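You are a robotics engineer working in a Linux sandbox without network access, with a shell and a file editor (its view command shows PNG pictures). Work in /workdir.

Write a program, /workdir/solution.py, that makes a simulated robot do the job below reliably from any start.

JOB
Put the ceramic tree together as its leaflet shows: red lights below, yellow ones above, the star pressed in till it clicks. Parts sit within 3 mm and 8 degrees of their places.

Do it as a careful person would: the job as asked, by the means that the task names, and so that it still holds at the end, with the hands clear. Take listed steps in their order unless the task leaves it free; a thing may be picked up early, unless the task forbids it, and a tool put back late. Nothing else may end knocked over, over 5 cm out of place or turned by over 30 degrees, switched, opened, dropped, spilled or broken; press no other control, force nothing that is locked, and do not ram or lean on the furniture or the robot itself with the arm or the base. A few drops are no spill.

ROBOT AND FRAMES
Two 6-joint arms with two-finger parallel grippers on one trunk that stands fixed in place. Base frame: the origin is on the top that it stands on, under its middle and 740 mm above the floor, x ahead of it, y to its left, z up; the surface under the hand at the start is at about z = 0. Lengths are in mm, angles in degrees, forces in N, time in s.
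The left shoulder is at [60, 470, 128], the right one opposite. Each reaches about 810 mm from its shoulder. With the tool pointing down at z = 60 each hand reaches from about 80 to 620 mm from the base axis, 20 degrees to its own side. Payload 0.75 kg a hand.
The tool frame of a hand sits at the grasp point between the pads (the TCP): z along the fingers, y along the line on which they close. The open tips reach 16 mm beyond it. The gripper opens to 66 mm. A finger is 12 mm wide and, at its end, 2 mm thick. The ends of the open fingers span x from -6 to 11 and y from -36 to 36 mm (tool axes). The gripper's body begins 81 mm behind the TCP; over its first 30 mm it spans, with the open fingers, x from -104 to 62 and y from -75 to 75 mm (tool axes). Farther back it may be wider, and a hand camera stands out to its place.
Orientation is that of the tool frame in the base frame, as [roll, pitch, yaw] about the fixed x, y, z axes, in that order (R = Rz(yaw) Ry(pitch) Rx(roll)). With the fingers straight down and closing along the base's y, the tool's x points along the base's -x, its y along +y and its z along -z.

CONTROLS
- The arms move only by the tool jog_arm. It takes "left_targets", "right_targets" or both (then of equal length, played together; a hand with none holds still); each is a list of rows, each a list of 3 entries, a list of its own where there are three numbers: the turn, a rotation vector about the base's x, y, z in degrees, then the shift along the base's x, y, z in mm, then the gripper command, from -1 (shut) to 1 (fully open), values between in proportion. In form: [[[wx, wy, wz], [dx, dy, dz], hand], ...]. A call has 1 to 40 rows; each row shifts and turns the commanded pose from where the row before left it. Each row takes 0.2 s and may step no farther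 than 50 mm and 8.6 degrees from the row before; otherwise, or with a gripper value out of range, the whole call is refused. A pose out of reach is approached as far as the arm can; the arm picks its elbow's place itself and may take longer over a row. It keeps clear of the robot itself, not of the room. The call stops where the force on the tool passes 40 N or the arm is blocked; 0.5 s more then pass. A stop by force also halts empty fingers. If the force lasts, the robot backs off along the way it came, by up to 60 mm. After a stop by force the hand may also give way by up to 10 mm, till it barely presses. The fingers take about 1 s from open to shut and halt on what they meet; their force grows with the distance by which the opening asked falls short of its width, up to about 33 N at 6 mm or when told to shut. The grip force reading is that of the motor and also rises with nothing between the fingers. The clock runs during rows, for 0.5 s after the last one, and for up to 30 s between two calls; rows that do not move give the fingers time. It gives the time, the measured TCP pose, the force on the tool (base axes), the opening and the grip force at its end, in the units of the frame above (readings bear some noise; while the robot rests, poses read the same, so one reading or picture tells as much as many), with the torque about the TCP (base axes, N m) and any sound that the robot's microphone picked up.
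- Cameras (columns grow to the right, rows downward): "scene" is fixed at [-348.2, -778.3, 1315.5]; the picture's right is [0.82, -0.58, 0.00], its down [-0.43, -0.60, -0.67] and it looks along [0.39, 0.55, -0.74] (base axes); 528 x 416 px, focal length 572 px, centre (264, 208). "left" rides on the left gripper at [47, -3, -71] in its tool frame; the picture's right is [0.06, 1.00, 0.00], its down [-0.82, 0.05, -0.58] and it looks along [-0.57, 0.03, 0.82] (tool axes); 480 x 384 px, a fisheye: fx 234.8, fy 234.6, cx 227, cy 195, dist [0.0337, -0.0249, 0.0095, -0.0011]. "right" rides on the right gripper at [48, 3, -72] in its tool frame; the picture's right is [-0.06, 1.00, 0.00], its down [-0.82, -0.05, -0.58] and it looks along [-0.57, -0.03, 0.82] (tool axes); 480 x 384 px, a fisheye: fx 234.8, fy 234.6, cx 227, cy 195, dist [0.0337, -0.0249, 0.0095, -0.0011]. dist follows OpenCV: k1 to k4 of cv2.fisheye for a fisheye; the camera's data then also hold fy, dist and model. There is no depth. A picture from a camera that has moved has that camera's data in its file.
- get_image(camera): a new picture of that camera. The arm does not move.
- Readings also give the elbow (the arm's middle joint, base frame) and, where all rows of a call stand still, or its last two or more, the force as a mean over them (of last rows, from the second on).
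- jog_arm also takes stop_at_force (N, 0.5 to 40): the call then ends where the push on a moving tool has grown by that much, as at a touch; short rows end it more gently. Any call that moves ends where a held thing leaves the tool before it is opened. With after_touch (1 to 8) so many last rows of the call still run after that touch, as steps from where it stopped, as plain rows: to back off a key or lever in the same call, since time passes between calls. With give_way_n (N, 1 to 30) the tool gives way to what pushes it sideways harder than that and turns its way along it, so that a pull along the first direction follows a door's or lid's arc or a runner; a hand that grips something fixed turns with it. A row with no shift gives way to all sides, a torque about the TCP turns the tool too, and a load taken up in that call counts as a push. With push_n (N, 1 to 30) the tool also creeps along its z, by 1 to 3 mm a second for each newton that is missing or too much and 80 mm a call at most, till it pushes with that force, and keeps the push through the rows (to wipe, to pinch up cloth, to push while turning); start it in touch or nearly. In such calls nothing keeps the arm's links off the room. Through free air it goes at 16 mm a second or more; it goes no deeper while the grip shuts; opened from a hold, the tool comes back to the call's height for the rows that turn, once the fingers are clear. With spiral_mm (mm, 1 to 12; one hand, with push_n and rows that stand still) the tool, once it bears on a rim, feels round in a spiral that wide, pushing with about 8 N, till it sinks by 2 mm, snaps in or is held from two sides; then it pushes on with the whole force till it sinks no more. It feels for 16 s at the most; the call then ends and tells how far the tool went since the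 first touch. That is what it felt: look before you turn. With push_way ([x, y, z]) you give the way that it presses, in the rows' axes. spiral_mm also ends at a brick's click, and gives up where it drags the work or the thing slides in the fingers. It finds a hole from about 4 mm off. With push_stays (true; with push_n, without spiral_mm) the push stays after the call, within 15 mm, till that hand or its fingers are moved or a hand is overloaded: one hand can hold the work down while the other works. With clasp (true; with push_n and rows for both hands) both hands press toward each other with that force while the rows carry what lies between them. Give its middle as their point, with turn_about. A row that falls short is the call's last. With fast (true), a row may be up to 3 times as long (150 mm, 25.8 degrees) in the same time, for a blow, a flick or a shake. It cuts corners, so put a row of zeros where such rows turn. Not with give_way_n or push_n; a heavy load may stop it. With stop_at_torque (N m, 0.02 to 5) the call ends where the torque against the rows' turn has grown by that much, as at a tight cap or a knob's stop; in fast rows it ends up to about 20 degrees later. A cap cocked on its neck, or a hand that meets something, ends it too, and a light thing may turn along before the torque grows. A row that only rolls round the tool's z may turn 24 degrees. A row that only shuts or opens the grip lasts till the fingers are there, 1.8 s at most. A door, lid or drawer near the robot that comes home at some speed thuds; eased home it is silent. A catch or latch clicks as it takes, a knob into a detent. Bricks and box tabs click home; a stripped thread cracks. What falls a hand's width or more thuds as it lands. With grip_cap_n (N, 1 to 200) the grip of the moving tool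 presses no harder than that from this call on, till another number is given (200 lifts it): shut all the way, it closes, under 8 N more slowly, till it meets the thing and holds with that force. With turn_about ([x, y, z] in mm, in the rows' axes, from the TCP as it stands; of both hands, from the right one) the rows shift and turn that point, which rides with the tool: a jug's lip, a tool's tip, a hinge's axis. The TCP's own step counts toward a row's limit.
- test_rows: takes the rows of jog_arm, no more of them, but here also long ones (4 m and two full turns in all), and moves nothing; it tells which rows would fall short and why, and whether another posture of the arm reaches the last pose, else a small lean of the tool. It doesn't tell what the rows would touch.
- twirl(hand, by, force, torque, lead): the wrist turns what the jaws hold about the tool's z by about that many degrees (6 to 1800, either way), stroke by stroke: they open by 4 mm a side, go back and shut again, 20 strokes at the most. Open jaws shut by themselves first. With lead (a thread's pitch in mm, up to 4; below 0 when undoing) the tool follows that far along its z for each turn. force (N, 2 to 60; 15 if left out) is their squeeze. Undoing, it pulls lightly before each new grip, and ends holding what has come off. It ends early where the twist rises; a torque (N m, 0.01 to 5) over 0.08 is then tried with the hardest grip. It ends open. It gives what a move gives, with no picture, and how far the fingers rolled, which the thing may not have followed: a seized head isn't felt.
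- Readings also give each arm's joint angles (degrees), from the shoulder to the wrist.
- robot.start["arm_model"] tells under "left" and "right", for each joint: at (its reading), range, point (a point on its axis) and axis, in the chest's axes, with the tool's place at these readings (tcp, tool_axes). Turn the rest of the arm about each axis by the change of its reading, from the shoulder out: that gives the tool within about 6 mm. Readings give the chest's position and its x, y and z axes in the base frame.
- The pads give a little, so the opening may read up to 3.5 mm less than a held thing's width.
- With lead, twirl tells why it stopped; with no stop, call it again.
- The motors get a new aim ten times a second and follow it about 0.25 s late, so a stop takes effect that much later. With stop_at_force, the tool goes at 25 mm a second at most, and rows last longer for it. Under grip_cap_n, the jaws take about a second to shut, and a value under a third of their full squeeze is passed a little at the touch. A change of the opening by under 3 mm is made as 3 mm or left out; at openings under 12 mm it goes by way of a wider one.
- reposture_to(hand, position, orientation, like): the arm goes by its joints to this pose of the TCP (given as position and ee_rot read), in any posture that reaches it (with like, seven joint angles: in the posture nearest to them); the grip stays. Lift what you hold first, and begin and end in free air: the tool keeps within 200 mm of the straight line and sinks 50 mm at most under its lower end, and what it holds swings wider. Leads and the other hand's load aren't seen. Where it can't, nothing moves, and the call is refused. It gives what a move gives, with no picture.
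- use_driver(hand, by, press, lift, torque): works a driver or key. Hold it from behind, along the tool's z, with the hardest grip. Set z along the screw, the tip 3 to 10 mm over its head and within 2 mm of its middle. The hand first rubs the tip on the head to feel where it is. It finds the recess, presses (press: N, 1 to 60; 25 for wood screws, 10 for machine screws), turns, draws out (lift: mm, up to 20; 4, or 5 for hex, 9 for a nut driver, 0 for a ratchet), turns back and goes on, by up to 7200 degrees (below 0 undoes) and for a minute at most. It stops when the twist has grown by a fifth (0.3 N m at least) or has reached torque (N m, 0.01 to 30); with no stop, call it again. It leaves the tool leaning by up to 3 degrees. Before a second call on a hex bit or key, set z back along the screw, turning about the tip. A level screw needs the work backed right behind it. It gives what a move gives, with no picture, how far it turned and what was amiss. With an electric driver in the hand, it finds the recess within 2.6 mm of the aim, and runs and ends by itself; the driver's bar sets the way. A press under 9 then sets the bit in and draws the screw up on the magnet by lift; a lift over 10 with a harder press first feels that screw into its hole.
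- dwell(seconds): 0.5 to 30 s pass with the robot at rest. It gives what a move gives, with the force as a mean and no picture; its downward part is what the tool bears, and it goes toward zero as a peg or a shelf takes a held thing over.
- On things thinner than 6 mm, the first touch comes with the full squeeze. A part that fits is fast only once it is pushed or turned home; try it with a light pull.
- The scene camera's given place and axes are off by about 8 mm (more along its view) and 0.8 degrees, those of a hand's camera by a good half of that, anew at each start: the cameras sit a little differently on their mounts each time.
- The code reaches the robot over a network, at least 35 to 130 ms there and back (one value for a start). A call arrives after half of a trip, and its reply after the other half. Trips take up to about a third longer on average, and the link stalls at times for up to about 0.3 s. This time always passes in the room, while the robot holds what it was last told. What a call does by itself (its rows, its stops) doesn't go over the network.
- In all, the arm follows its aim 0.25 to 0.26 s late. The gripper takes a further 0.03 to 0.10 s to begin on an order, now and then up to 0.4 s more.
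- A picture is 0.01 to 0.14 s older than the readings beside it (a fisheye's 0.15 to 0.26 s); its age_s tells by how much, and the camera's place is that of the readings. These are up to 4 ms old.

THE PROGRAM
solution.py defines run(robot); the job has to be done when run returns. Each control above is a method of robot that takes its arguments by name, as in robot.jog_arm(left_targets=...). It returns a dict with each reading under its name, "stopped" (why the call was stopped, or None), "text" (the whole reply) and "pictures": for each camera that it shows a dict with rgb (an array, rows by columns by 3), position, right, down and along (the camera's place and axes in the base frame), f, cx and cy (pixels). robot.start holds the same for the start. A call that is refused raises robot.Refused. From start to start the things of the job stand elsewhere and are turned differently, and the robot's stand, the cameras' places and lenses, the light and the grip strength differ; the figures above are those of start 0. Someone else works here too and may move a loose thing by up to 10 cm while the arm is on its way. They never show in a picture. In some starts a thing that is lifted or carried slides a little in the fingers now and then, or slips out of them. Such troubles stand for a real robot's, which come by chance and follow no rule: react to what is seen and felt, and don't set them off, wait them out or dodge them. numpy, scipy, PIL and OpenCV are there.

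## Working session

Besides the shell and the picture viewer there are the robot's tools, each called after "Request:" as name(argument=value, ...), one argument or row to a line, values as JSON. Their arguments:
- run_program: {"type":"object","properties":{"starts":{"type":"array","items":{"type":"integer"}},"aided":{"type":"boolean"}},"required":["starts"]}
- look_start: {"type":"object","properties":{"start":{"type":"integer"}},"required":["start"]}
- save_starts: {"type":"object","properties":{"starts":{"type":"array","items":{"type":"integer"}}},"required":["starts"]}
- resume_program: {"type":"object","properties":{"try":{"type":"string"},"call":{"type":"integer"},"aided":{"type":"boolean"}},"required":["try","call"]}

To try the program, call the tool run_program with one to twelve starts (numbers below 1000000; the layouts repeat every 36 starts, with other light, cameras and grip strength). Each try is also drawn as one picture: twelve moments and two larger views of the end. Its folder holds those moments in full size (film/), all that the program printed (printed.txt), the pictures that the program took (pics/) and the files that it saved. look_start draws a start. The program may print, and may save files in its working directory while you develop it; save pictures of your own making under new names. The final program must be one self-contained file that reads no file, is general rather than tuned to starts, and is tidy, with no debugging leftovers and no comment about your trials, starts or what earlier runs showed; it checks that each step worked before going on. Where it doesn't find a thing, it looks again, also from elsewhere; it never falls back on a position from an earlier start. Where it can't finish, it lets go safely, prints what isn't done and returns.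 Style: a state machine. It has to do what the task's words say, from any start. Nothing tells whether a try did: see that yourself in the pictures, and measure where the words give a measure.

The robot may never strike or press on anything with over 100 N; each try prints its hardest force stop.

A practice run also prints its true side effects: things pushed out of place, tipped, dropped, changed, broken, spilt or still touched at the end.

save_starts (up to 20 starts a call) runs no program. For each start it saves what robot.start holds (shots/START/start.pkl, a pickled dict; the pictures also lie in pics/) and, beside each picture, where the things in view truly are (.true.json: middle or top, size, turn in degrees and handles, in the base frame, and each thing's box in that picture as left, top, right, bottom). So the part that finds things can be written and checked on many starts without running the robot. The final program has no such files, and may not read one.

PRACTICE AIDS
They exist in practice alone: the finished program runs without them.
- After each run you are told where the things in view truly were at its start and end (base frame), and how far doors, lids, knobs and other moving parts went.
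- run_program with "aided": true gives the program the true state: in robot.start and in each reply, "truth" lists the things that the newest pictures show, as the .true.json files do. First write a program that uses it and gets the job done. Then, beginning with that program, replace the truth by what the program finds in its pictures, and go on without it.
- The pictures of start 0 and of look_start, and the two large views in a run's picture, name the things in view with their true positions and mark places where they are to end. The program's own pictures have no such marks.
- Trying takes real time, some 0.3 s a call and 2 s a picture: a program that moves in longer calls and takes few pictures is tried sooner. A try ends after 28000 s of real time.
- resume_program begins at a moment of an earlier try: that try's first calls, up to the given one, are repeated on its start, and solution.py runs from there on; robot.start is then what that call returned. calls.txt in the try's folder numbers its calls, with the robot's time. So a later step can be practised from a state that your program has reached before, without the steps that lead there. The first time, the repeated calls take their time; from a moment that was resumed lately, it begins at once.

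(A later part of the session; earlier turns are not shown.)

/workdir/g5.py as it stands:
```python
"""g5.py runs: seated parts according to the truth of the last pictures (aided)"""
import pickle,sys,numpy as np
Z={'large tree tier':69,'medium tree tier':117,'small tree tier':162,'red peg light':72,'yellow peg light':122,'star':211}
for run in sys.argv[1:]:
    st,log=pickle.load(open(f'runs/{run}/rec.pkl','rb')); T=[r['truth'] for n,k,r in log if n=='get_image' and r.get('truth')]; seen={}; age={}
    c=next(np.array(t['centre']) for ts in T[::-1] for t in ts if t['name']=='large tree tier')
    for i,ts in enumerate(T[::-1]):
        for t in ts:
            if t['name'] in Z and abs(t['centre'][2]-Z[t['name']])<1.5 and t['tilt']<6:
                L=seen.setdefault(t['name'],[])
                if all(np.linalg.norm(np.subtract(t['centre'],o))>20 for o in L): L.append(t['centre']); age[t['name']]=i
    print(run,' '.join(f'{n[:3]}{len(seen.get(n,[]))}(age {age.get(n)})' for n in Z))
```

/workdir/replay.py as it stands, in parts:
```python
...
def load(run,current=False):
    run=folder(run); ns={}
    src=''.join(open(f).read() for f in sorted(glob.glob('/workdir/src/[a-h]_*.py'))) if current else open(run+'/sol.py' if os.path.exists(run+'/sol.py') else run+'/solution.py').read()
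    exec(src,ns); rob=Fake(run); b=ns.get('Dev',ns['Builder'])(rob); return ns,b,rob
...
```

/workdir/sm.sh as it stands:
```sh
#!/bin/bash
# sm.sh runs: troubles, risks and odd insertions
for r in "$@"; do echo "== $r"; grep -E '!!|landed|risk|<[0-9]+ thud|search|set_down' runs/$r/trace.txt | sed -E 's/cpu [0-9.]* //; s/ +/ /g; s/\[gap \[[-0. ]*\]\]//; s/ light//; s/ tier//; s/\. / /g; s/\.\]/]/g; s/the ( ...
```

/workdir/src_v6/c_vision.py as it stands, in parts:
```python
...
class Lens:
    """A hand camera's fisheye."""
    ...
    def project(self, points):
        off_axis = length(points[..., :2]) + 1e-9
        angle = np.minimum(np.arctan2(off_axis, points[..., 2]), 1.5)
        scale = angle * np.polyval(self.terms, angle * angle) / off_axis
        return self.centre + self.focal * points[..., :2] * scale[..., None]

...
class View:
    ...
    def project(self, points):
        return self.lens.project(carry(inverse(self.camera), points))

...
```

Request:
run_program(
  starts=[135,136,137,138,139,140,141,142,143],
  aided=true,
)

```text
start 135: the program ran to its end; ended at 945 s after 526 calls; force stops 0; side effects: none; picture: runs/037_start135/film.png
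truly, at the start (base frame, mm): tree base middle [198.0, 113.0, 26.0], turned -145.0 degrees; large tree tier middle [232.0, 330.0, 33.0], turned 167.0 degrees; red peg light middle [282.0, -244.0, 19.0], turned 152.0 degrees; red peg light middle [451.0, 139.0, 19.0], turned 148.0 degrees; red peg light middle [151.0, -30.0, 19.0], turned 133.0 degrees; red peg light middle [354.0, 160.0, 19.0], turned -96.0 degrees; medium tree tier middle [469.0, -92.0, 31.0], turned 23.0 degrees; yellow peg light middle [542.0, 131.0, 19.0], turned -62.0 degrees; yellow peg light middle [337.0, 36.0, 19.0], turned -55.0 degrees; small tree tier middle [505.0, 299.0, 30.0], turned 113.0 degrees; star middle [374.0, -60.0, 6.0], turned -115.0 degrees; peg block middle [299.0, -102.0, 8.0], turned -90.0 degrees; long brown ray middle [286.0, -366.0, 14.0], turned 88.0 degrees; long brown ray middle [379.0, -366.0, 14.0], turned 90.0 degrees; short teal ray middle [332.0, -380.0, 14.0], turned 88.0 degrees; ray rest middle [400.0, -375.0, 5.0], turned -90.0 degrees
truly, at the end (base frame, mm): large tree tier middle [198.0, 112.0, 69.0], turned -145.0 degrees; red peg light middle [133.0, 66.0, 72.0], turned -83.0 degrees; red peg light middle [243.0, 47.0, 72.0], turned -12.0 degrees; red peg light middle [263.0, 157.0, 72.0], turned -58.0 degrees; medium tree tier middle [198.0, 111.0, 117.0], turned 35.0 degrees; yellow peg light middle [207.0, 164.0, 122.0], turned -157.0 degrees; yellow peg light middle [188.0, 59.0, 122.0], turned 10.0 degrees; yellow peg light middle [146.0, 120.0, 122.0], turned -54.0 degrees; yellow peg light middle [250.0, 102.0, 122.0], turned -79.0 degrees; small tree tier middle [198.0, 112.0, 162.0], turned -55.0 degrees; star middle [198.0, 112.0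, 211.0], turned 35.0 degrees; short teal ray middle [332.0, -380.0, 14.0], turned 88.0 degrees; long brown ray middle [286.0, -366.0, 14.0], turned 88.0 degrees; clock back middle [366.0, -630.0, 28.0], turned -90.0 degrees; long brown ray middle [379.0, -366.0, 14.0], turned 90.0 degrees; short teal ray middle [426.0, -380.0, 14.0], turned 90.0 degrees
large tier: the large tier is not where it was
The tree is put together.

start 136: the program ran to its end; ended at 969 s after 559 calls; force stops 0; side effects: none; picture: runs/037_start136/film.png
truly, at the start (base frame, mm): tree base middle [319.0, 193.0, 26.0], turned 103.0 degrees; large tree tier middle [395.0, 459.0, 33.0], turned -86.0 degrees; red peg light middle [229.0, -104.0, 19.0], turned -20.0 degrees; red peg light middle [361.0, -160.0, 19.0], turned 14.0 degrees; red peg light middle [366.0, -218.0, 19.0], turned 67.0 degrees; red peg light middle [445.0, -21.0, 19.0], turned -57.0 degrees; medium tree tier middle [486.0, 80.0, 31.0], turned 80.0 degrees; yellow peg light middle [106.0, -73.0, 19.0], turned 69.0 degrees; yellow peg light middle [198.0, 233.0, 19.0], turned -40.0 degrees; yellow peg light middle [281.0, 54.0, 19.0], turned 83.0 degrees; yellow peg light middle [503.0, -24.0, 19.0], turned -134.0 degrees; small tree tier middle [471.0, 292.0, 30.0], turned 59.0 degrees; star middle [386.0, -34.0, 6.0], turned -14.0 degrees; peg block middle [290.0, -75.0, 8.0], turned -90.0 degrees; long brown ray middle [379.0, -316.0, 14.0], turned 90.0 degrees; long brown ray middle [285.0, -316.0, 14.0], turned 88.0 degrees
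truly, at the end (base frame, mm): tree base middle [319.0, 193.0, 26.0], turned 103.0 degrees; large tree tier middle [319.0, 193.0, 69.0], turned -78.0 degrees; red peg light middle [301.0, 271.0, 72.0], turned -70.0 degrees; red peg light middle [242.0, 176.0, 72.0], turned 85.0 degrees; red peg light middle [336.0, 116.0, 72.0], turned -92.0 degrees; red peg light middle [396.0, 211.0, 72.0], turned 144.0 degrees; medium tree tier middle [319.0, 193.0, 117.0], turned 103.0 degrees; yellow peg light middle [274.0, 221.0, 122.0], turned -145.0 degrees; yellow peg light middle [363.0, 165.0, 122.0], turned 133.0 degrees; yellow peg light middle [347.0, 238.0, 122.0], turned -116.0 degrees; yellow peg light middle [291.0, 148.0, 122.0], turned -37.0 degrees; small tree tier middle [319.0, 193.0, 162.0], turned 13.0 degrees; star middle [319.0, 193.0, 211.0], turned -167.0 degrees; clock back middle [365.0, -580.0, 28.0], turned -90.0 degrees; short teal ray middle [332.0, -330.0, 14.0], turned 88.0 degrees; long brown ray middle [285.0, -316.0, 14.0], turned 88.0 degrees
large tier: the left arm stopped: stopped in row 5 (left hand): the held thing left the tool; the commanded pose is now the measured one
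the large tier has slipped out of the fingers
red light: the stem missed the socket
small tier: the left arm stopped: stopped in row 2 (left hand): the held thing left the tool; the commanded pose is now the measured one
the small tier has slipped out of the fingers
The tree is put together.

start 137: the program ran to its end; ended at 931 s after 547 calls; force stops 0; side effects: none; picture: runs/037_start137/film.png
truly, at the start (base frame, mm): tree base middle [266.0, 290.0, 26.0], turned 80.0 degrees; large tree tier middle [402.0, 575.0, 33.0], turned -49.0 degrees; red peg light middle [193.0, -6.0, 19.0], turned -176.0 degrees; red peg light middle [519.0, 185.0, 19.0], turned 132.0 degrees; red peg light middle [141.0, 115.0, 19.0], turned 6.0 degrees; red peg light middle [208.0, 58.0, 19.0], turned -26.0 degrees; medium tree tier middle [465.0, 74.0, 31.0], turned -159.0 degrees; yellow peg light middle [463.0, 224.0, 19.0], turned -128.0 degrees; yellow peg light middle [268.0, 153.0, 19.0], turned 34.0 degrees; yellow peg light middle [320.0, 162.0, 19.0], turned 69.0 degrees; yellow peg light middle [387.0, -32.0, 19.0], turned 56.0 degrees; small tree tier middle [417.0, 349.0, 30.0], turned -15.0 degrees; star middle [443.0, -99.0, 6.0], turned 145.0 degrees; peg block middle [290.0, 25.0, 8.0], turned -90.0 degrees; long brown ray middle [286.0, -216.0, 14.0], turned 88.0 degrees; short teal ray middle [332.0, -230.0, 14.0], turned 88.0 degrees
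truly, at the end (base frame, mm): large tree tier middle [266.0, 289.0, 69.0], turned -100.0 degrees; red peg light middle [280.0, 367.0, 72.0], turned 72.0 degrees; red peg light middle [252.0, 211.0, 72.0], turned 18.0 degrees; red peg light middle [344.0, 275.0, 72.0], turned -171.0 degrees; red peg light middle [188.0, 303.0, 72.0], turned -99.0 degrees; medium tree tier middle [266.0, 289.0, 117.0], turned -101.0 degrees; yellow peg light middle [222.0, 260.0, 122.0], turned -155.0 degrees; yellow peg light middle [295.0, 245.0, 122.0], turned 58.0 degrees; yellow peg light middle [237.0, 333.0, 122.0], turned 102.0 degrees; small tree tier middle [266.0, 289.0, 162.0], turned -12.0 degrees; star middle [266.0, 289.0, 211.0], turned -11.0 degrees; clock back middle [365.0, -480.0, 28.0], turned -90.0 degrees; short teal ray middle [332.0, -230.0, 14.0], turned 88.0 degrees; clock dial middle [445.0, -715.0, 7.0], turned -115.0 degrees; long brown ray middle [286.0, -216.0, 14.0], turned 88.0 degrees; long brown ray middle [379.0, -216.0, 14.0], turned 90.0 degrees
large tier: the large tier is not where it was
The tree is put together.

start 138: the program ran to its end; ended at 914 s after 563 calls; force stops 0; side effects: none; picture: runs/037_start138/film.png
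truly, at the start (base frame, mm): tree base middle [236.0, 205.0, 26.0], turned -133.0 degrees; large tree tier middle [311.0, 472.0, 33.0], turned -150.0 degrees; red peg light middle [157.0, 24.0, 19.0], turned -21.0 degrees; red peg light middle [408.0, -94.0, 19.0], turned 14.0 degrees; red peg light middle [161.0, 73.0, 19.0], turned -155.0 degrees; red peg light middle [336.0, 25.0, 19.0], turned 15.0 degrees; medium tree tier middle [438.0, 40.0, 31.0], turned -109.0 degrees; yellow peg light middle [379.0, 187.0, 19.0], turned 111.0 degrees; yellow peg light middle [266.0, 87.0, 19.0], turned -151.0 degrees; yellow peg light middle [410.0, -136.0, 19.0], turned -172.0 degrees; yellow peg light middle [501.0, 202.0, 19.0], turned -33.0 degrees; small tree tier middle [488.0, 281.0, 30.0], turned -29.0 degrees; star middle [187.0, -183.0, 6.0], turned -17.0 degrees; peg block middle [290.0, -25.0, 8.0], turned -90.0 degrees; long brown ray middle [285.0, -266.0, 14.0], turned 88.0 degrees; short teal ray middle [332.0, -280.0, 14.0], turned 88.0 degrees
truly, at the end (base frame, mm): large tree tier middle [237.0, 205.0, 69.0], turned 47.0 degrees; red peg light middle [294.0, 151.0, 72.0], turned -125.0 degrees; red peg light middle [182.0, 148.0, 72.0], turned 92.0 degrees; red peg light middle [291.0, 263.0, 72.0], turned 69.0 degrees; red peg light middle [180.0, 260.0, 72.0], turned -31.0 degrees; medium tree tier middle [236.0, 205.0, 117.0], turned 136.0 degrees; yellow peg light middle [289.0, 206.0, 122.0], turned 85.0 degrees; yellow peg light middle [237.0, 152.0, 122.0], turned -160.0 degrees; yellow peg light middle [235.0, 258.0, 122.0], turned 169.0 degrees; yellow peg light middle [183.0, 204.0, 122.0], turned -103.0 degrees; small tree tier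 middle [236.0, 204.0, 162.0], turned -44.0 degrees; star middle [236.0, 204.0, 211.0], turned 137.0 degrees; clock back middle [365.0, -530.0, 28.0], turned -90.0 degrees; short teal ray middle [332.0, -280.0, 14.0], turned 88.0 degrees; long brown ray middle [285.0, -266.0, 14.0], turned 88.0 degrees; long brown ray middle [379.0, -266.0, 14.0], turned 90.0 degrees
red light: the stem missed the socket
The tree is put together.

start 139: the program ran to its end; ended at 831 s after 510 calls; force stops 0; side effects: none; picture: runs/037_start139/film.png
truly, at the start (base frame, mm): tree base middle [377.0, 267.0, 26.0], turned -85.0 degrees; large tree tier middle [245.0, 630.0, 33.0], turned -9.0 degrees; red peg light middle [211.0, 61.0, 19.0], turned 155.0 degrees; red peg light middle [205.0, 6.0, 19.0], turned 75.0 degrees; red peg light middle [228.0, 220.0, 19.0], turned 111.0 degrees; red peg light middle [552.0, 282.0, 19.0], turned 87.0 degrees; medium tree tier middle [434.0, 55.0, 31.0], turned -113.0 degrees; yellow peg light middle [236.0, 301.0, 19.0], turned -38.0 degrees; yellow peg light middle [504.0, 320.0, 19.0], turned 100.0 degrees; yellow peg light middle [184.0, 363.0, 19.0], turned -141.0 degrees; small tree tier middle [422.0, 480.0, 30.0], turned 124.0 degrees; star middle [143.0, 231.0, 6.0], turned -117.0 degrees; peg block middle [290.0, 75.0, 8.0], turned -90.0 degrees; long brown ray middle [285.0, -166.0, 14.0], turned 88.0 degrees; short teal ray middle [332.0, -180.0, 14.0], turned 88.0 degrees; long brown ray middle [379.0, -166.0, 14.0], turned 90.0 degrees
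truly, at the end (base frame, mm): tree base middle [377.0, 267.0, 26.0], turned -85.0 degrees; large tree tier middle [377.0, 267.0, 69.0], turned -85.0 degrees; red peg light middle [456.0, 274.0, 72.0], turned -4.0 degrees; red peg light middle [384.0, 188.0, 72.0], turned -87.0 degrees; red peg light middle [371.0, 346.0, 72.0], turned -150.0 degrees; medium tree tier middle [377.0, 267.0, 117.0], turned -176.0 degrees; yellow peg light middle [412.0, 307.0, 122.0], turned 159.0 degrees; yellow peg light middle [417.0, 233.0, 122.0], turned 17.0 degrees; yellow peg light middle [337.0, 302.0, 122.0], turned -131.0 degrees; small tree tier middle [377.0, 268.0, 162.0], turned 94.0 degrees; star middle [377.0, 268.0, 211.0], turned 5.0 degrees; clock back middle [365.0, -430.0, 28.0], turned -90.0 degrees; clock dial middle [445.0, -665.0, 7.0], turned -115.0 degrees; clock leaflet middle [674.0, -460.0, 133.0], turned -90.0 degrees; short teal ray middle [332.0, -180.0, 14.0], turned 88.0 degrees; long brown ray middle [285.0, -166.0, 14.0], turned 88.0 degrees
The tree is put together.

start 140: the program ran to its end; ended at 872 s after 506 calls; force stops 0; side effects: none; picture: runs/037_start140/film.png
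truly, at the start (base frame, mm): tree base middle [263.0, 136.0, 26.0], turned 25.0 degrees; large tree tier middle [312.0, 468.0, 33.0], turned 100.0 degrees; red peg light middle [257.0, -207.0, 19.0], turned 51.0 degrees; red peg light middle [373.0, 135.0, 19.0], turned 171.0 degrees; red peg light middle [164.0, -163.0, 19.0], turned -175.0 degrees; red peg light middle [85.0, 100.0, 19.0], turned -99.0 degrees; medium tree tier middle [386.0, -47.0, 31.0], turned 75.0 degrees; yellow peg light middle [473.0, 181.0, 19.0], turned -33.0 degrees; yellow peg light middle [437.0, 136.0, 19.0], turned -1.0 degrees; yellow peg light middle [331.0, 316.0, 19.0], turned 167.0 degrees; yellow peg light middle [456.0, 70.0, 19.0], turned 102.0 degrees; small tree tier middle [452.0, 258.0, 30.0], turned -68.0 degrees; star middle [77.0, -195.0, 6.0], turned 73.0 degrees; peg block middle [240.0, -75.0, 8.0], turned -90.0 degrees; long brown ray middle [329.0, -316.0, 14.0], turned 90.0 degrees; long brown ray middle [423.0, -316.0, 14.0], turned 92.0 degrees
truly, at the end (base frame, mm): tree base middle [263.0, 136.0, 26.0], turned 25.0 degrees; large tree tier middle [263.0, 135.0, 69.0], turned -66.0 degrees; red peg light middle [295.0, 63.0, 72.0], turned -112.0 degrees; red peg light middle [230.0, 208.0, 72.0], turned -88.0 degrees; red peg light middle [191.0, 103.0, 72.0], turned -94.0 degrees; red peg light middle [335.0, 168.0, 72.0], turned 48.0 degrees; medium tree tier middle [262.0, 136.0, 117.0], turned 113.0 degrees; yellow peg light middle [243.0, 87.0, 122.0], turned 9.0 degrees; yellow peg light middle [213.0, 155.0, 122.0], turned -97.0 degrees; yellow peg light middle [282.0, 185.0, 122.0], turned -173.0 degrees; yellow peg light middle [312.0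, 116.0, 122.0], turned -141.0 degrees; small tree tier middle [262.0, 135.0, 162.0], turned 113.0 degrees; star middle [262.0, 135.0, 211.0], turned -157.0 degrees; clock back middle [315.0, -580.0, 28.0], turned -90.0 degrees; short teal ray middle [282.0, -330.0, 14.0], turned 88.0 degrees; long brown ray middle [329.0, -316.0, 14.0], turned 90.0 degrees
The tree is put together.

start 141: the program ran to its end; ended at 997 s after 593 calls; force stops 0; side effects: none; picture: runs/037_start141/film.png
truly, at the start (base frame, mm): tree base middle [393.0, 201.0, 26.0], turned 78.0 degrees; large tree tier middle [167.0, 258.0, 33.0], turned 110.0 degrees; red peg light middle [380.0, 96.0, 19.0], turned 54.0 degrees; red peg light middle [134.0, -138.0, 19.0], turned 114.0 degrees; red peg light middle [274.0, 1.0, 6.0], turned -5.0 degrees; red peg light middle [352.0, -179.0, 19.0], turned 31.0 degrees; medium tree tier middle [377.0, -18.0, 31.0], turned 8.0 degrees; yellow peg light middle [166.0, 18.0, 19.0], turned 20.0 degrees; yellow peg light middle [425.0, 85.0, 19.0], turned -123.0 degrees; yellow peg light middle [284.0, 121.0, 19.0], turned -160.0 degrees; yellow peg light middle [304.0, -133.0, 19.0], turned -35.0 degrees; small tree tier middle [355.0, 359.0, 30.0], turned -65.0 degrees; star middle [448.0, -133.0, 6.0], turned -102.0 degrees; peg block middle [234.0, -122.0, 8.0], turned -95.0 degrees; tree leaflet middle [599.0, 154.0, 133.0], turned -90.0 degrees; long brown ray middle [329.0, -316.0, 14.0], turned 90.0 degrees
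truly, at the end (base frame, mm): tree base middle [393.0, 201.0, 26.0], turned 78.0 degrees; large tree tier middle [393.0, 201.0, 69.0], turned 79.0 degrees; red peg light middle [378.0, 124.0, 72.0], turned 69.0 degrees; red peg light middle [470.0, 186.0, 72.0], turned 18.0 degrees; red peg light middle [315.0, 216.0, 72.0], turned -127.0 degrees; red peg light middle [408.0, 279.0, 72.0], turned 6.0 degrees; medium tree tier middle [392.0, 200.0, 117.0], turned 79.0 degrees; yellow peg light middle [348.0, 171.0, 122.0], turned -156.0 degrees; yellow peg light middle [422.0, 157.0, 122.0], turned -120.0 degrees; yellow peg light middle [363.0, 244.0, 122.0], turned 130.0 degrees; yellow peg light middle [436.0, 230.0, 122.0], turned -100.0 degrees; small tree tier middle [392.0, 200.0, 162.0], turned -101.0 degrees; star middle [392.0, 200.0, 211.0], turned 79.0 degrees; clock back middle [316.0, -580.0, 28.0], turned -90.0 degrees; short teal ray middle [282.0, -330.0, 14.0], turned 88.0 degrees; long brown ray middle [329.0, -316.0, 14.0], turned 90.0 degrees
star: the stem missed the socket
star: the stem missed the socket
The tree is put together.

start 142: the program ran to its end; ended at 1107 s after 612 calls; force stops 0; side effects: none; picture: runs/037_start142/film.png
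truly, at the start (base frame, mm): tree base middle [340.0, 114.0, 26.0], turned -90.0 degrees; large tree tier middle [264.0, 347.0, 33.0], turned 9.0 degrees; red peg light middle [436.0, -6.0, 19.0], turned -37.0 degrees; red peg light middle [186.0, 112.0, 19.0], turned -84.0 degrees; red peg light middle [221.0, 93.0, 19.0], turned -133.0 degrees; red peg light middle [567.0, -184.0, 19.0], turned -163.0 degrees; medium tree tier middle [452.0, -102.0, 31.0], turned -89.0 degrees; yellow peg light middle [177.0, -204.0, 19.0], turned 75.0 degrees; yellow peg light middle [462.0, 137.0, 19.0], turned 121.0 degrees; yellow peg light middle [465.0, -263.0, 19.0], turned 52.0 degrees; yellow peg light middle [361.0, -202.0, 6.0], turned 91.0 degrees; small tree tier middle [495.0, 287.0, 30.0], turned 56.0 degrees; star middle [124.0, -13.0, 6.0], turned -95.0 degrees; peg block middle [290.0, -125.0, 8.0], turned -90.0 degrees; long brown ray middle [286.0, -366.0, 14.0], turned 88.0 degrees; long brown ray middle [379.0, -366.0, 14.0], turned 90.0 degrees
truly, at the end (base frame, mm): tree base middle [340.0, 114.0, 26.0], turned -90.0 degrees; large tree tier middle [339.0, 113.0, 69.0], turned -91.0 degrees; red peg light middle [418.0, 113.0, 72.0], turned -171.0 degrees; red peg light middle [340.0, 192.0, 72.0], turned 152.0 degrees; red peg light middle [338.0, 34.0, 72.0], turned -41.0 degrees; medium tree tier middle [340.0, 114.0, 117.0], turned -1.0 degrees; yellow peg light middle [376.0, 76.0, 122.0], turned -164.0 degrees; yellow peg light middle [302.0, 152.0, 122.0], turned -162.0 degrees; yellow peg light middle [378.0, 151.0, 122.0], turned -38.0 degrees; yellow peg light middle [302.0, 76.0, 122.0], turned -180.0 degrees; small tree tier middle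 [339.0, 114.0, 162.0], turned -91.0 degrees; star middle [339.0, 114.0, 211.0], turned 0.0 degrees; short teal ray middle [332.0, -380.0, 14.0], turned 88.0 degrees; long brown ray middle [286.0, -366.0, 14.0], turned 88.0 degrees; clock back middle [366.0, -630.0, 28.0], turned -90.0 degrees; long brown ray middle [379.0, -366.0, 14.0], turned 90.0 degrees
red light: the red light is not where it was
The tree is put together.

start 143: the program ran to its end; ended at 955 s after 587 calls; force stops 0; side effects: none; picture: runs/037_start143/film.png
truly, at the start (base frame, mm): tree base middle [297.0, 126.0, 26.0], turned -101.0 degrees; large tree tier middle [264.0, 351.0, 33.0], turned 56.0 degrees; red peg light middle [252.0, 8.0, 19.0], turned -87.0 degrees; red peg light middle [399.0, 141.0, 19.0], turned -33.0 degrees; red peg light middle [414.0, 41.0, 19.0], turned 67.0 degrees; red peg light middle [427.0, -229.0, 19.0], turned -93.0 degrees; medium tree tier middle [464.0, -110.0, 31.0], turned 89.0 degrees; yellow peg light middle [379.0, -263.0, 19.0], turned -37.0 degrees; yellow peg light middle [166.0, -212.0, 19.0], turned 94.0 degrees; yellow peg light middle [446.0, 177.0, 19.0], turned 104.0 degrees; yellow peg light middle [166.0, -136.0, 19.0], turned -156.0 degrees; small tree tier middle [464.0, 268.0, 30.0], turned 153.0 degrees; star middle [351.0, -133.0, 6.0], turned 134.0 degrees; peg block middle [290.0, -125.0, 8.0], turned -90.0 degrees; long brown ray middle [286.0, -366.0, 14.0], turned 88.0 degrees; long brown ray middle [379.0, -366.0, 14.0], turned 90.0 degrees
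truly, at the end (base frame, mm): tree base middle [297.0, 126.0, 26.0], turned -101.0 degrees; large tree tier middle [297.0, 126.0, 69.0], turned -11.0 degrees; red peg light middle [219.0, 140.0, 72.0], turned -1.0 degrees; red peg light middle [374.0, 111.0, 72.0], turned 126.0 degrees; red peg light middle [312.0, 203.0, 72.0], turned 93.0 degrees; red peg light middle [281.0, 48.0, 72.0], turned -41.0 degrees; medium tree tier middle [296.0, 126.0, 117.0], turned 169.0 degrees; yellow peg light middle [252.0, 97.0, 122.0], turned 86.0 degrees; yellow peg light middle [340.0, 156.0, 122.0], turned 11.0 degrees; yellow peg light middle [325.0, 82.0, 122.0], turned 80.0 degrees; yellow peg light middle [267.0, 170.0, 122.0], turned -89.0 degrees; small tree tier middle [296.0, 127.0, 162.0], turned 79.0 degrees; star middle [296.0, 127.0, 211.0], turned 77.0 degrees; short teal ray middle [332.0, -380.0, 14.0], turned 88.0 degrees; long brown ray middle [286.0, -366.0, 14.0], turned 88.0 degrees; clock back middle [366.0, -630.0, 28.0], turned -90.0 degrees
The tree is put together.
```

```bash
cd /workdir && export OMP_NUM_THREADS=1 OPENBLAS_NUM_THREADS=1 && python3 g5.py $(ls runs | grep ^037) && ./sm.sh $(ls runs | grep ^037) && ls start0/pics
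```

```text
037_start135 lar1(age 0) med1(age 0) sma1(age 0) red4(age 0) yel4(age 0) sta1(age 0)
037_start136 lar1(age 0) med1(age 0) sma1(age 0) red4(age 0) yel4(age 0) sta1(age 0)
037_start137 lar1(age 0) med1(age 0) sma1(age 0) red4(age 1) yel4(age 1) sta1(age 0)
037_start138 lar1(age 0) med1(age 0) sma1(age 0) red4(age 0) yel4(age 0) sta1(age 0)
037_start139 lar1(age 0) med1(age 0) sma1(age 0) red4(age 0) yel4(age 2) sta1(age 0)
037_start140 lar1(age 0) med1(age 0) sma1(age 0) red4(age 0) yel4(age 0) sta1(age 0)
037_start141 lar1(age 0) med1(age 0) sma1(age 0) red4(age 1) yel4(age 2) sta1(age 0)
037_start142 lar1(age 0) med1(age 0) sma1(age 0) red4(age 2) yel4(age 2) sta1(age 0)
037_start143 lar1(age 0) med1(age 0) sma1(age 0) red4(age 0) yel4(age 0) sta1(age 0)
== 037_start135
 34 grasp large left cost 0.0 at [231 336 113] !! the large tier is not where it was
0.6:1.2/0.8 0.4:1.0/1.8 0.7:1.2/0.9 0.5:1.1/0.8 1.1:1.4/1.6 1.1:1.4/1.6 1.2:1.4/2.0 1.1:1.4/1.1 0.5:1.6/2.4 
== 037_start136
 41 grasp large left cost 0.0 at [398 464 111] !! row 5 (left hand): the held thing lef
 227 insert red right cost 4.1 at [337 114 90] [in 3.0 -2.3] [farther -1.5] !! the stem missed the socket
 482 stack small left cost 0.0 at [319 198 229] [above 12.7] !! row 2 (left hand): the held thing lef
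0.7:1.2/0.5 0.6:1.1/0.9 1.4:1.5/0.8 1.4:1.5/1.8 1.0:1.4/1.6 1.1:1.4/1.9 0.8:1.3/1.3 1.0:1.4/1.2 0.7:2.0/2.6 
== 037_start137
 32 grasp large left cost 0.0 at [405 571 113] !! the large tier is not where it was
 480 set_down star right cost 6.8 at [151 88 61] 
0.4:1.0/0.6 0.6:1.2/0.8 0.9:1.3/1.3 0.4:1.0/1.0 1.0:1.4/1.1 1.0:1.4/1.2 0.8:1.3/1.7 1.0:1.4/-0.0 0.5:1.7/1.8 
== 037_start138
 97 insert red left cost 3.0 at [180 149 92] [in 1.1 -0.7] [in 3.9 -3.3] [farther -1.2] !! the stem missed the socket
1.1:1.4/1.5 0.4:1.0/1.0 1.2:1.4/0.1 0.4:1.0/1.2 1.1:1.4/1.0 1.7:1.5/1.2 1.1:1.4/1.2 0.8:1.3/1.0 0.8:2.0/2.3 
== 037_start139
0.4:1.1/1.1 0.5:1.1/1.2 0.4:1.1/1.0 1.2:1.4/1.0 1.1:1.4/1.6 1.2:1.4/2.0 1.1:1.4/1.6 0.9:1.3/1.4 0.5:1.6/1.6 
== 037_start140
1.1:1.4/0.7 1.5:1.5/0.2 0.4:1.0/0.8 1.1:1.4/1.2 1.5:1.5/1.4 1.1:1.4/1.0 1.1:1.4/2.0 1.1:1.4/1.3 0.5:1.7/1.6 
== 037_start141
 488 insert star right cost 1.5 at [396 182 230] [in -0.4 -0.3] [farther 0.2] !! the stem missed the socket
 506 insert star right cost 1.5 at [396 181 230] [in -0.7 0.2] [farther -0.0] !! the stem missed the socket
 523 set_down star right cost 1.5 at [153 59 63] 
0.6:1.2/1.0 1.5:1.5/1.3 0.5:1.1/1.6 0.8:1.3/0.8 1.1:1.4/1.2 1.0:1.4/2.2 0.6:1.2/1.2 1.1:1.4/2.1 0.5:1.7/2.3 
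== 037_start142
 67 grasp red left cost 10.8 at [193 103 63] !! the red light is not where it was
 385 set_down yellow right cost 7.3 at [113 110 75] 
 453 set_down yellow right cost 12.3 at [110 116 80] 
0.6:1.2/1.6 0.6:1.2/1.2 1.0:1.4/1.2 0.4:1.0/1.5 1.0:1.4/1.3 0.5:1.1/1.7 0.4:1.0/0.5 1.0:1.3/1.4 1.0:2.3/2.5 
== 037_start143
 55 set_down large left cost 6.4 at [148 -34 73] 
 513 set_down star right cost 6.8 at [151 -63 62] 
0.5:1.1/1.0 1.2:1.4/1.4 0.5:1.1/1.3 0.7:1.2/0.5 1.2:1.4/1.4 1.2:1.4/1.3 0.7:1.2/1.1 1.3:1.4/0.5 0.5:1.6/1.7 
000_left.json
000_left.png
000_right.json
000_right.png
000_scene.json
000_scene.png
```

View /workdir/runs/037_start141/film.png

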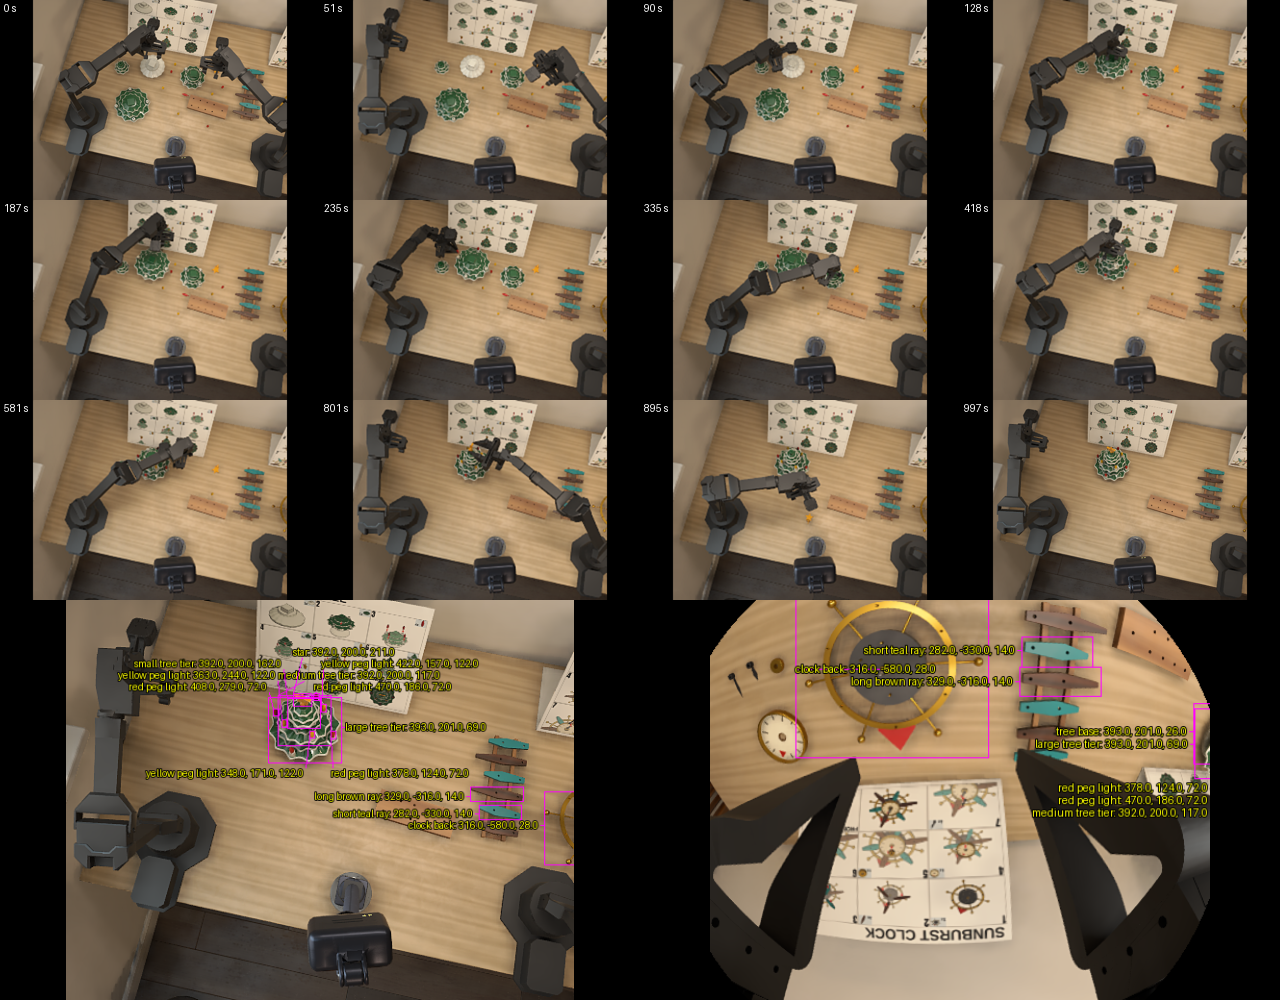

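```bash
cd /workdir && ls tmp | head -80; ls pics | head; ls runs | head -12; cat shots/0/pics/000_scene.true.json 2>/dev/null | head -c 2500
```

```text
a.png
a1.pkl
b.png
c.png
cal.pkl
fing.pkl
fits.pkl
g1.npy
g2.npy
geo.pkl
h.npy
ins.pkl
larg.png
large.png
medi.png
medium.png
o.txt
o1.txt
o2.txt
obs.pkl
p0.txt
p1
p1.txt
p2
p2.txt
p_old.txt
pegs.pkl
poses.pkl
smal.png
small.png
tree.png
v.bak
x
002_start1
004_start0
005_start0
006_start25
007_start25
008_start25
009_start25
010_start25
011_start25
012_start25
013_start25
014_start25
{"time_s": 0.0, "things": [{"name": "tree base", "centre": [267.0, 178.0, 26.0], "size": [131.0, 131.0, 51.0], "yaw": -175.0, "tilt": 0, "foot_top_z": [0.0, 51.0], "box": [219, 212, 263, 246]}, {"name": "large tree tier", "centre": [236.0, 376.0, 33.0], "size": [178.0, 178.0, 65.0], "yaw": 165.0, "tilt": 0, "foot_top_z": [0.0, 65.0], "box": [169, 173, 227, 217]}, {"name": "red peg light", "centre": [445.0, -100.0, 19.0], "size": [12.0, 12.0, 38.0], "yaw": -40.0, "tilt": 0, "foot_top_z": [0.0, 38.0]}, {"name": "red peg light", "centre": [415.0, 118.0, 19.0], "size": [12.0, 12.0, 38.0], "yaw": 44.0, "tilt": 0, "foot_top_z": [0.0, 38.0]}, {"name": "red peg light", "centre": [453.0, 125.0, 19.0], "size": [12.0, 12.0, 38.0], "yaw": -145.0, "tilt": 0, "foot_top_z": [0.0, 38.0]}, {"name": "red peg light", "centre": [360.0, -64.0, 19.0], "size": [12.0, 12.0, 38.0], "yaw": 163.0, "tilt": 0, "foot_top_z": [0.0, 38.0]}, {"name": "medium tree tier", "centre": [487.0, 23.0, 31.0], "size": [126.0, 126.0, 61.0], "yaw": -89.0, "tilt": 0, "foot_top_z": [0.0, 61.0], "box": [307, 213, 351, 245]}, {"name": "yellow peg light", "centre": [198.0, 6.0, 19.0], "size": [12.0, 12.0, 38.0], "yaw": 15.0, "tilt": 0, "foot_top_z": [0.0, 38.0]}, {"name": "yellow peg light",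 "centre": [369.0, 158.0, 19.0], "size": [12.0, 12.0, 38.0], "yaw": 91.0, "tilt": 0, "foot_top_z": [0.0, 38.0]}, {"name": "yellow peg light", "centre": [354.0, -98.0, 19.0], "size": [12.0, 12.0, 38.0], "yaw": -176.0, "tilt": 0, "foot_top_z": [0.0, 38.0]}, {"name": "yellow peg light", "centre": [384.0, 18.0, 19.0], "size": [12.0, 12.0, 38.0], "yaw": 27.0, "tilt": 0, "foot_top_z": [0.0, 38.0]}, {"name": "small tree tier", "centre": [487.0, 228.0, 30.0], "size": [74.0, 74.0, 60.0], "yaw": 27.0, "tilt": 0, "foot_top_z": [0.0, 60.0], "box": [276, 176, 300, 199]}, {"name": "star", "centre": [223.0, -173.0, 6.0], "size": [44.0, 14.0, 57.0], "yaw": -113.0, "tilt": 94, "foot_top_z": [-3.0, 15.0], "box": [291, 311, 311, 325]}, {"name": "peg block", "centre": [290.0, -25.0, 8.0], "size": [200.0, 72.0, 16.0], "yaw": -90.0, "tilt": 0, "foot_top_z": [0.0, 16.0], "box": [257, 239, 315, 300]}, {"name": "long brown ray", "centre": [379.0, -266.0, 14.0], "size": [132.0, 27.0, 8.0], "yaw": 90.0, "tilt": 0, "foot_top_z": [10.0, 18.0], "box": [362, 303, 388, 330]}, {"name": "long brown ray", "centre": [286.0, -266.0, 14.0], "size": [132.0, 27.0, 8.0], "yaw": 88.0, "tilt": 0, "foot_top_z": [10.0, 18.0], "box": [349, 331, 361, 349]}]}
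```

```bash
cd /workdir && export OMP_NUM_THREADS=1 OPENBLAS_NUM_THREADS=1 && cat > lf.py <<'E'
import pickle,numpy as np,cv2,sys,os
exec(open('src/a_geometry.py').read()+open('src/b_shapes.py').read()+open('src/c_vision.py').read())
best=[]
for run in sorted(os.listdir('runs'))[-18:]:
    st,log=pickle.load(open(f'runs/{run}/rec.pkl','rb'))
    lf=None
    for n,k,r in log:
        if n=='get_image':
            for t in r.get('truth') or []:
                if t['name']=='tree leaflet': lf=t
    if lf is None: continue
    c=np.array(lf['centre'])
    for i,(n,k,r) in enumerate(log):
        if n=='get_image':
            p=r['pictures'][k['camera']]
            d=c-np.array(p['position']); dist=np.linalg.norm(d)
            cosv=d@np.array(p['along'])/dist; up=-(d@np.array(p['down']))/dist
            if cosv>0.75 and up>-0.1: best.append((dist/max(d[0]/dist,0.1),run,i,lf,p))
best.sort(key=lambda b:b[0])
tiles=[]
for b in best[:2]:
    print(b[:3],b[3])
    p=dict(b[4]); p['rgb']=cv2.imdecode(p['rgb'],1); L=Lens(p)
    R=np.c_[p['right'],p['down'],p['along']]; c=np.array(b[3]['centre'])
    u,v=np.meshgrid(np.linspace(190,-190,760),np.linspace(150,-150,600))
    P=c+np.dstack([v*0.3,u,v*0.95])
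    px=L.project((P-p['position'])@R).astype(np.float32)
    tiles.append(cv2.remap(p['rgb'],px[...,0],px[...,1],cv2.INTER_CUBIC)[...,::-1])
cv2.imwrite('tmp/a.png',np.hstack(tiles))
E
python3 lf.py
```

```text
(np.float64(321.95515886013754), '037_start141', 316) {'name': 'tree leaflet', 'centre': [599.0, 154.0, 133.0], 'size': [420.0, 193.0, 265.0], 'yaw': -90.0, 'tilt': 0, 'foot_top_z': [0.0, 265.0]}
(np.float64(333.84227615611667), '037_start141', 337) {'name': 'tree leaflet', 'centre': [599.0, 154.0, 133.0], 'size': [420.0, 193.0, 265.0], 'yaw': -90.0, 'tilt': 0, 'foot_top_z': [0.0, 265.0]}
```

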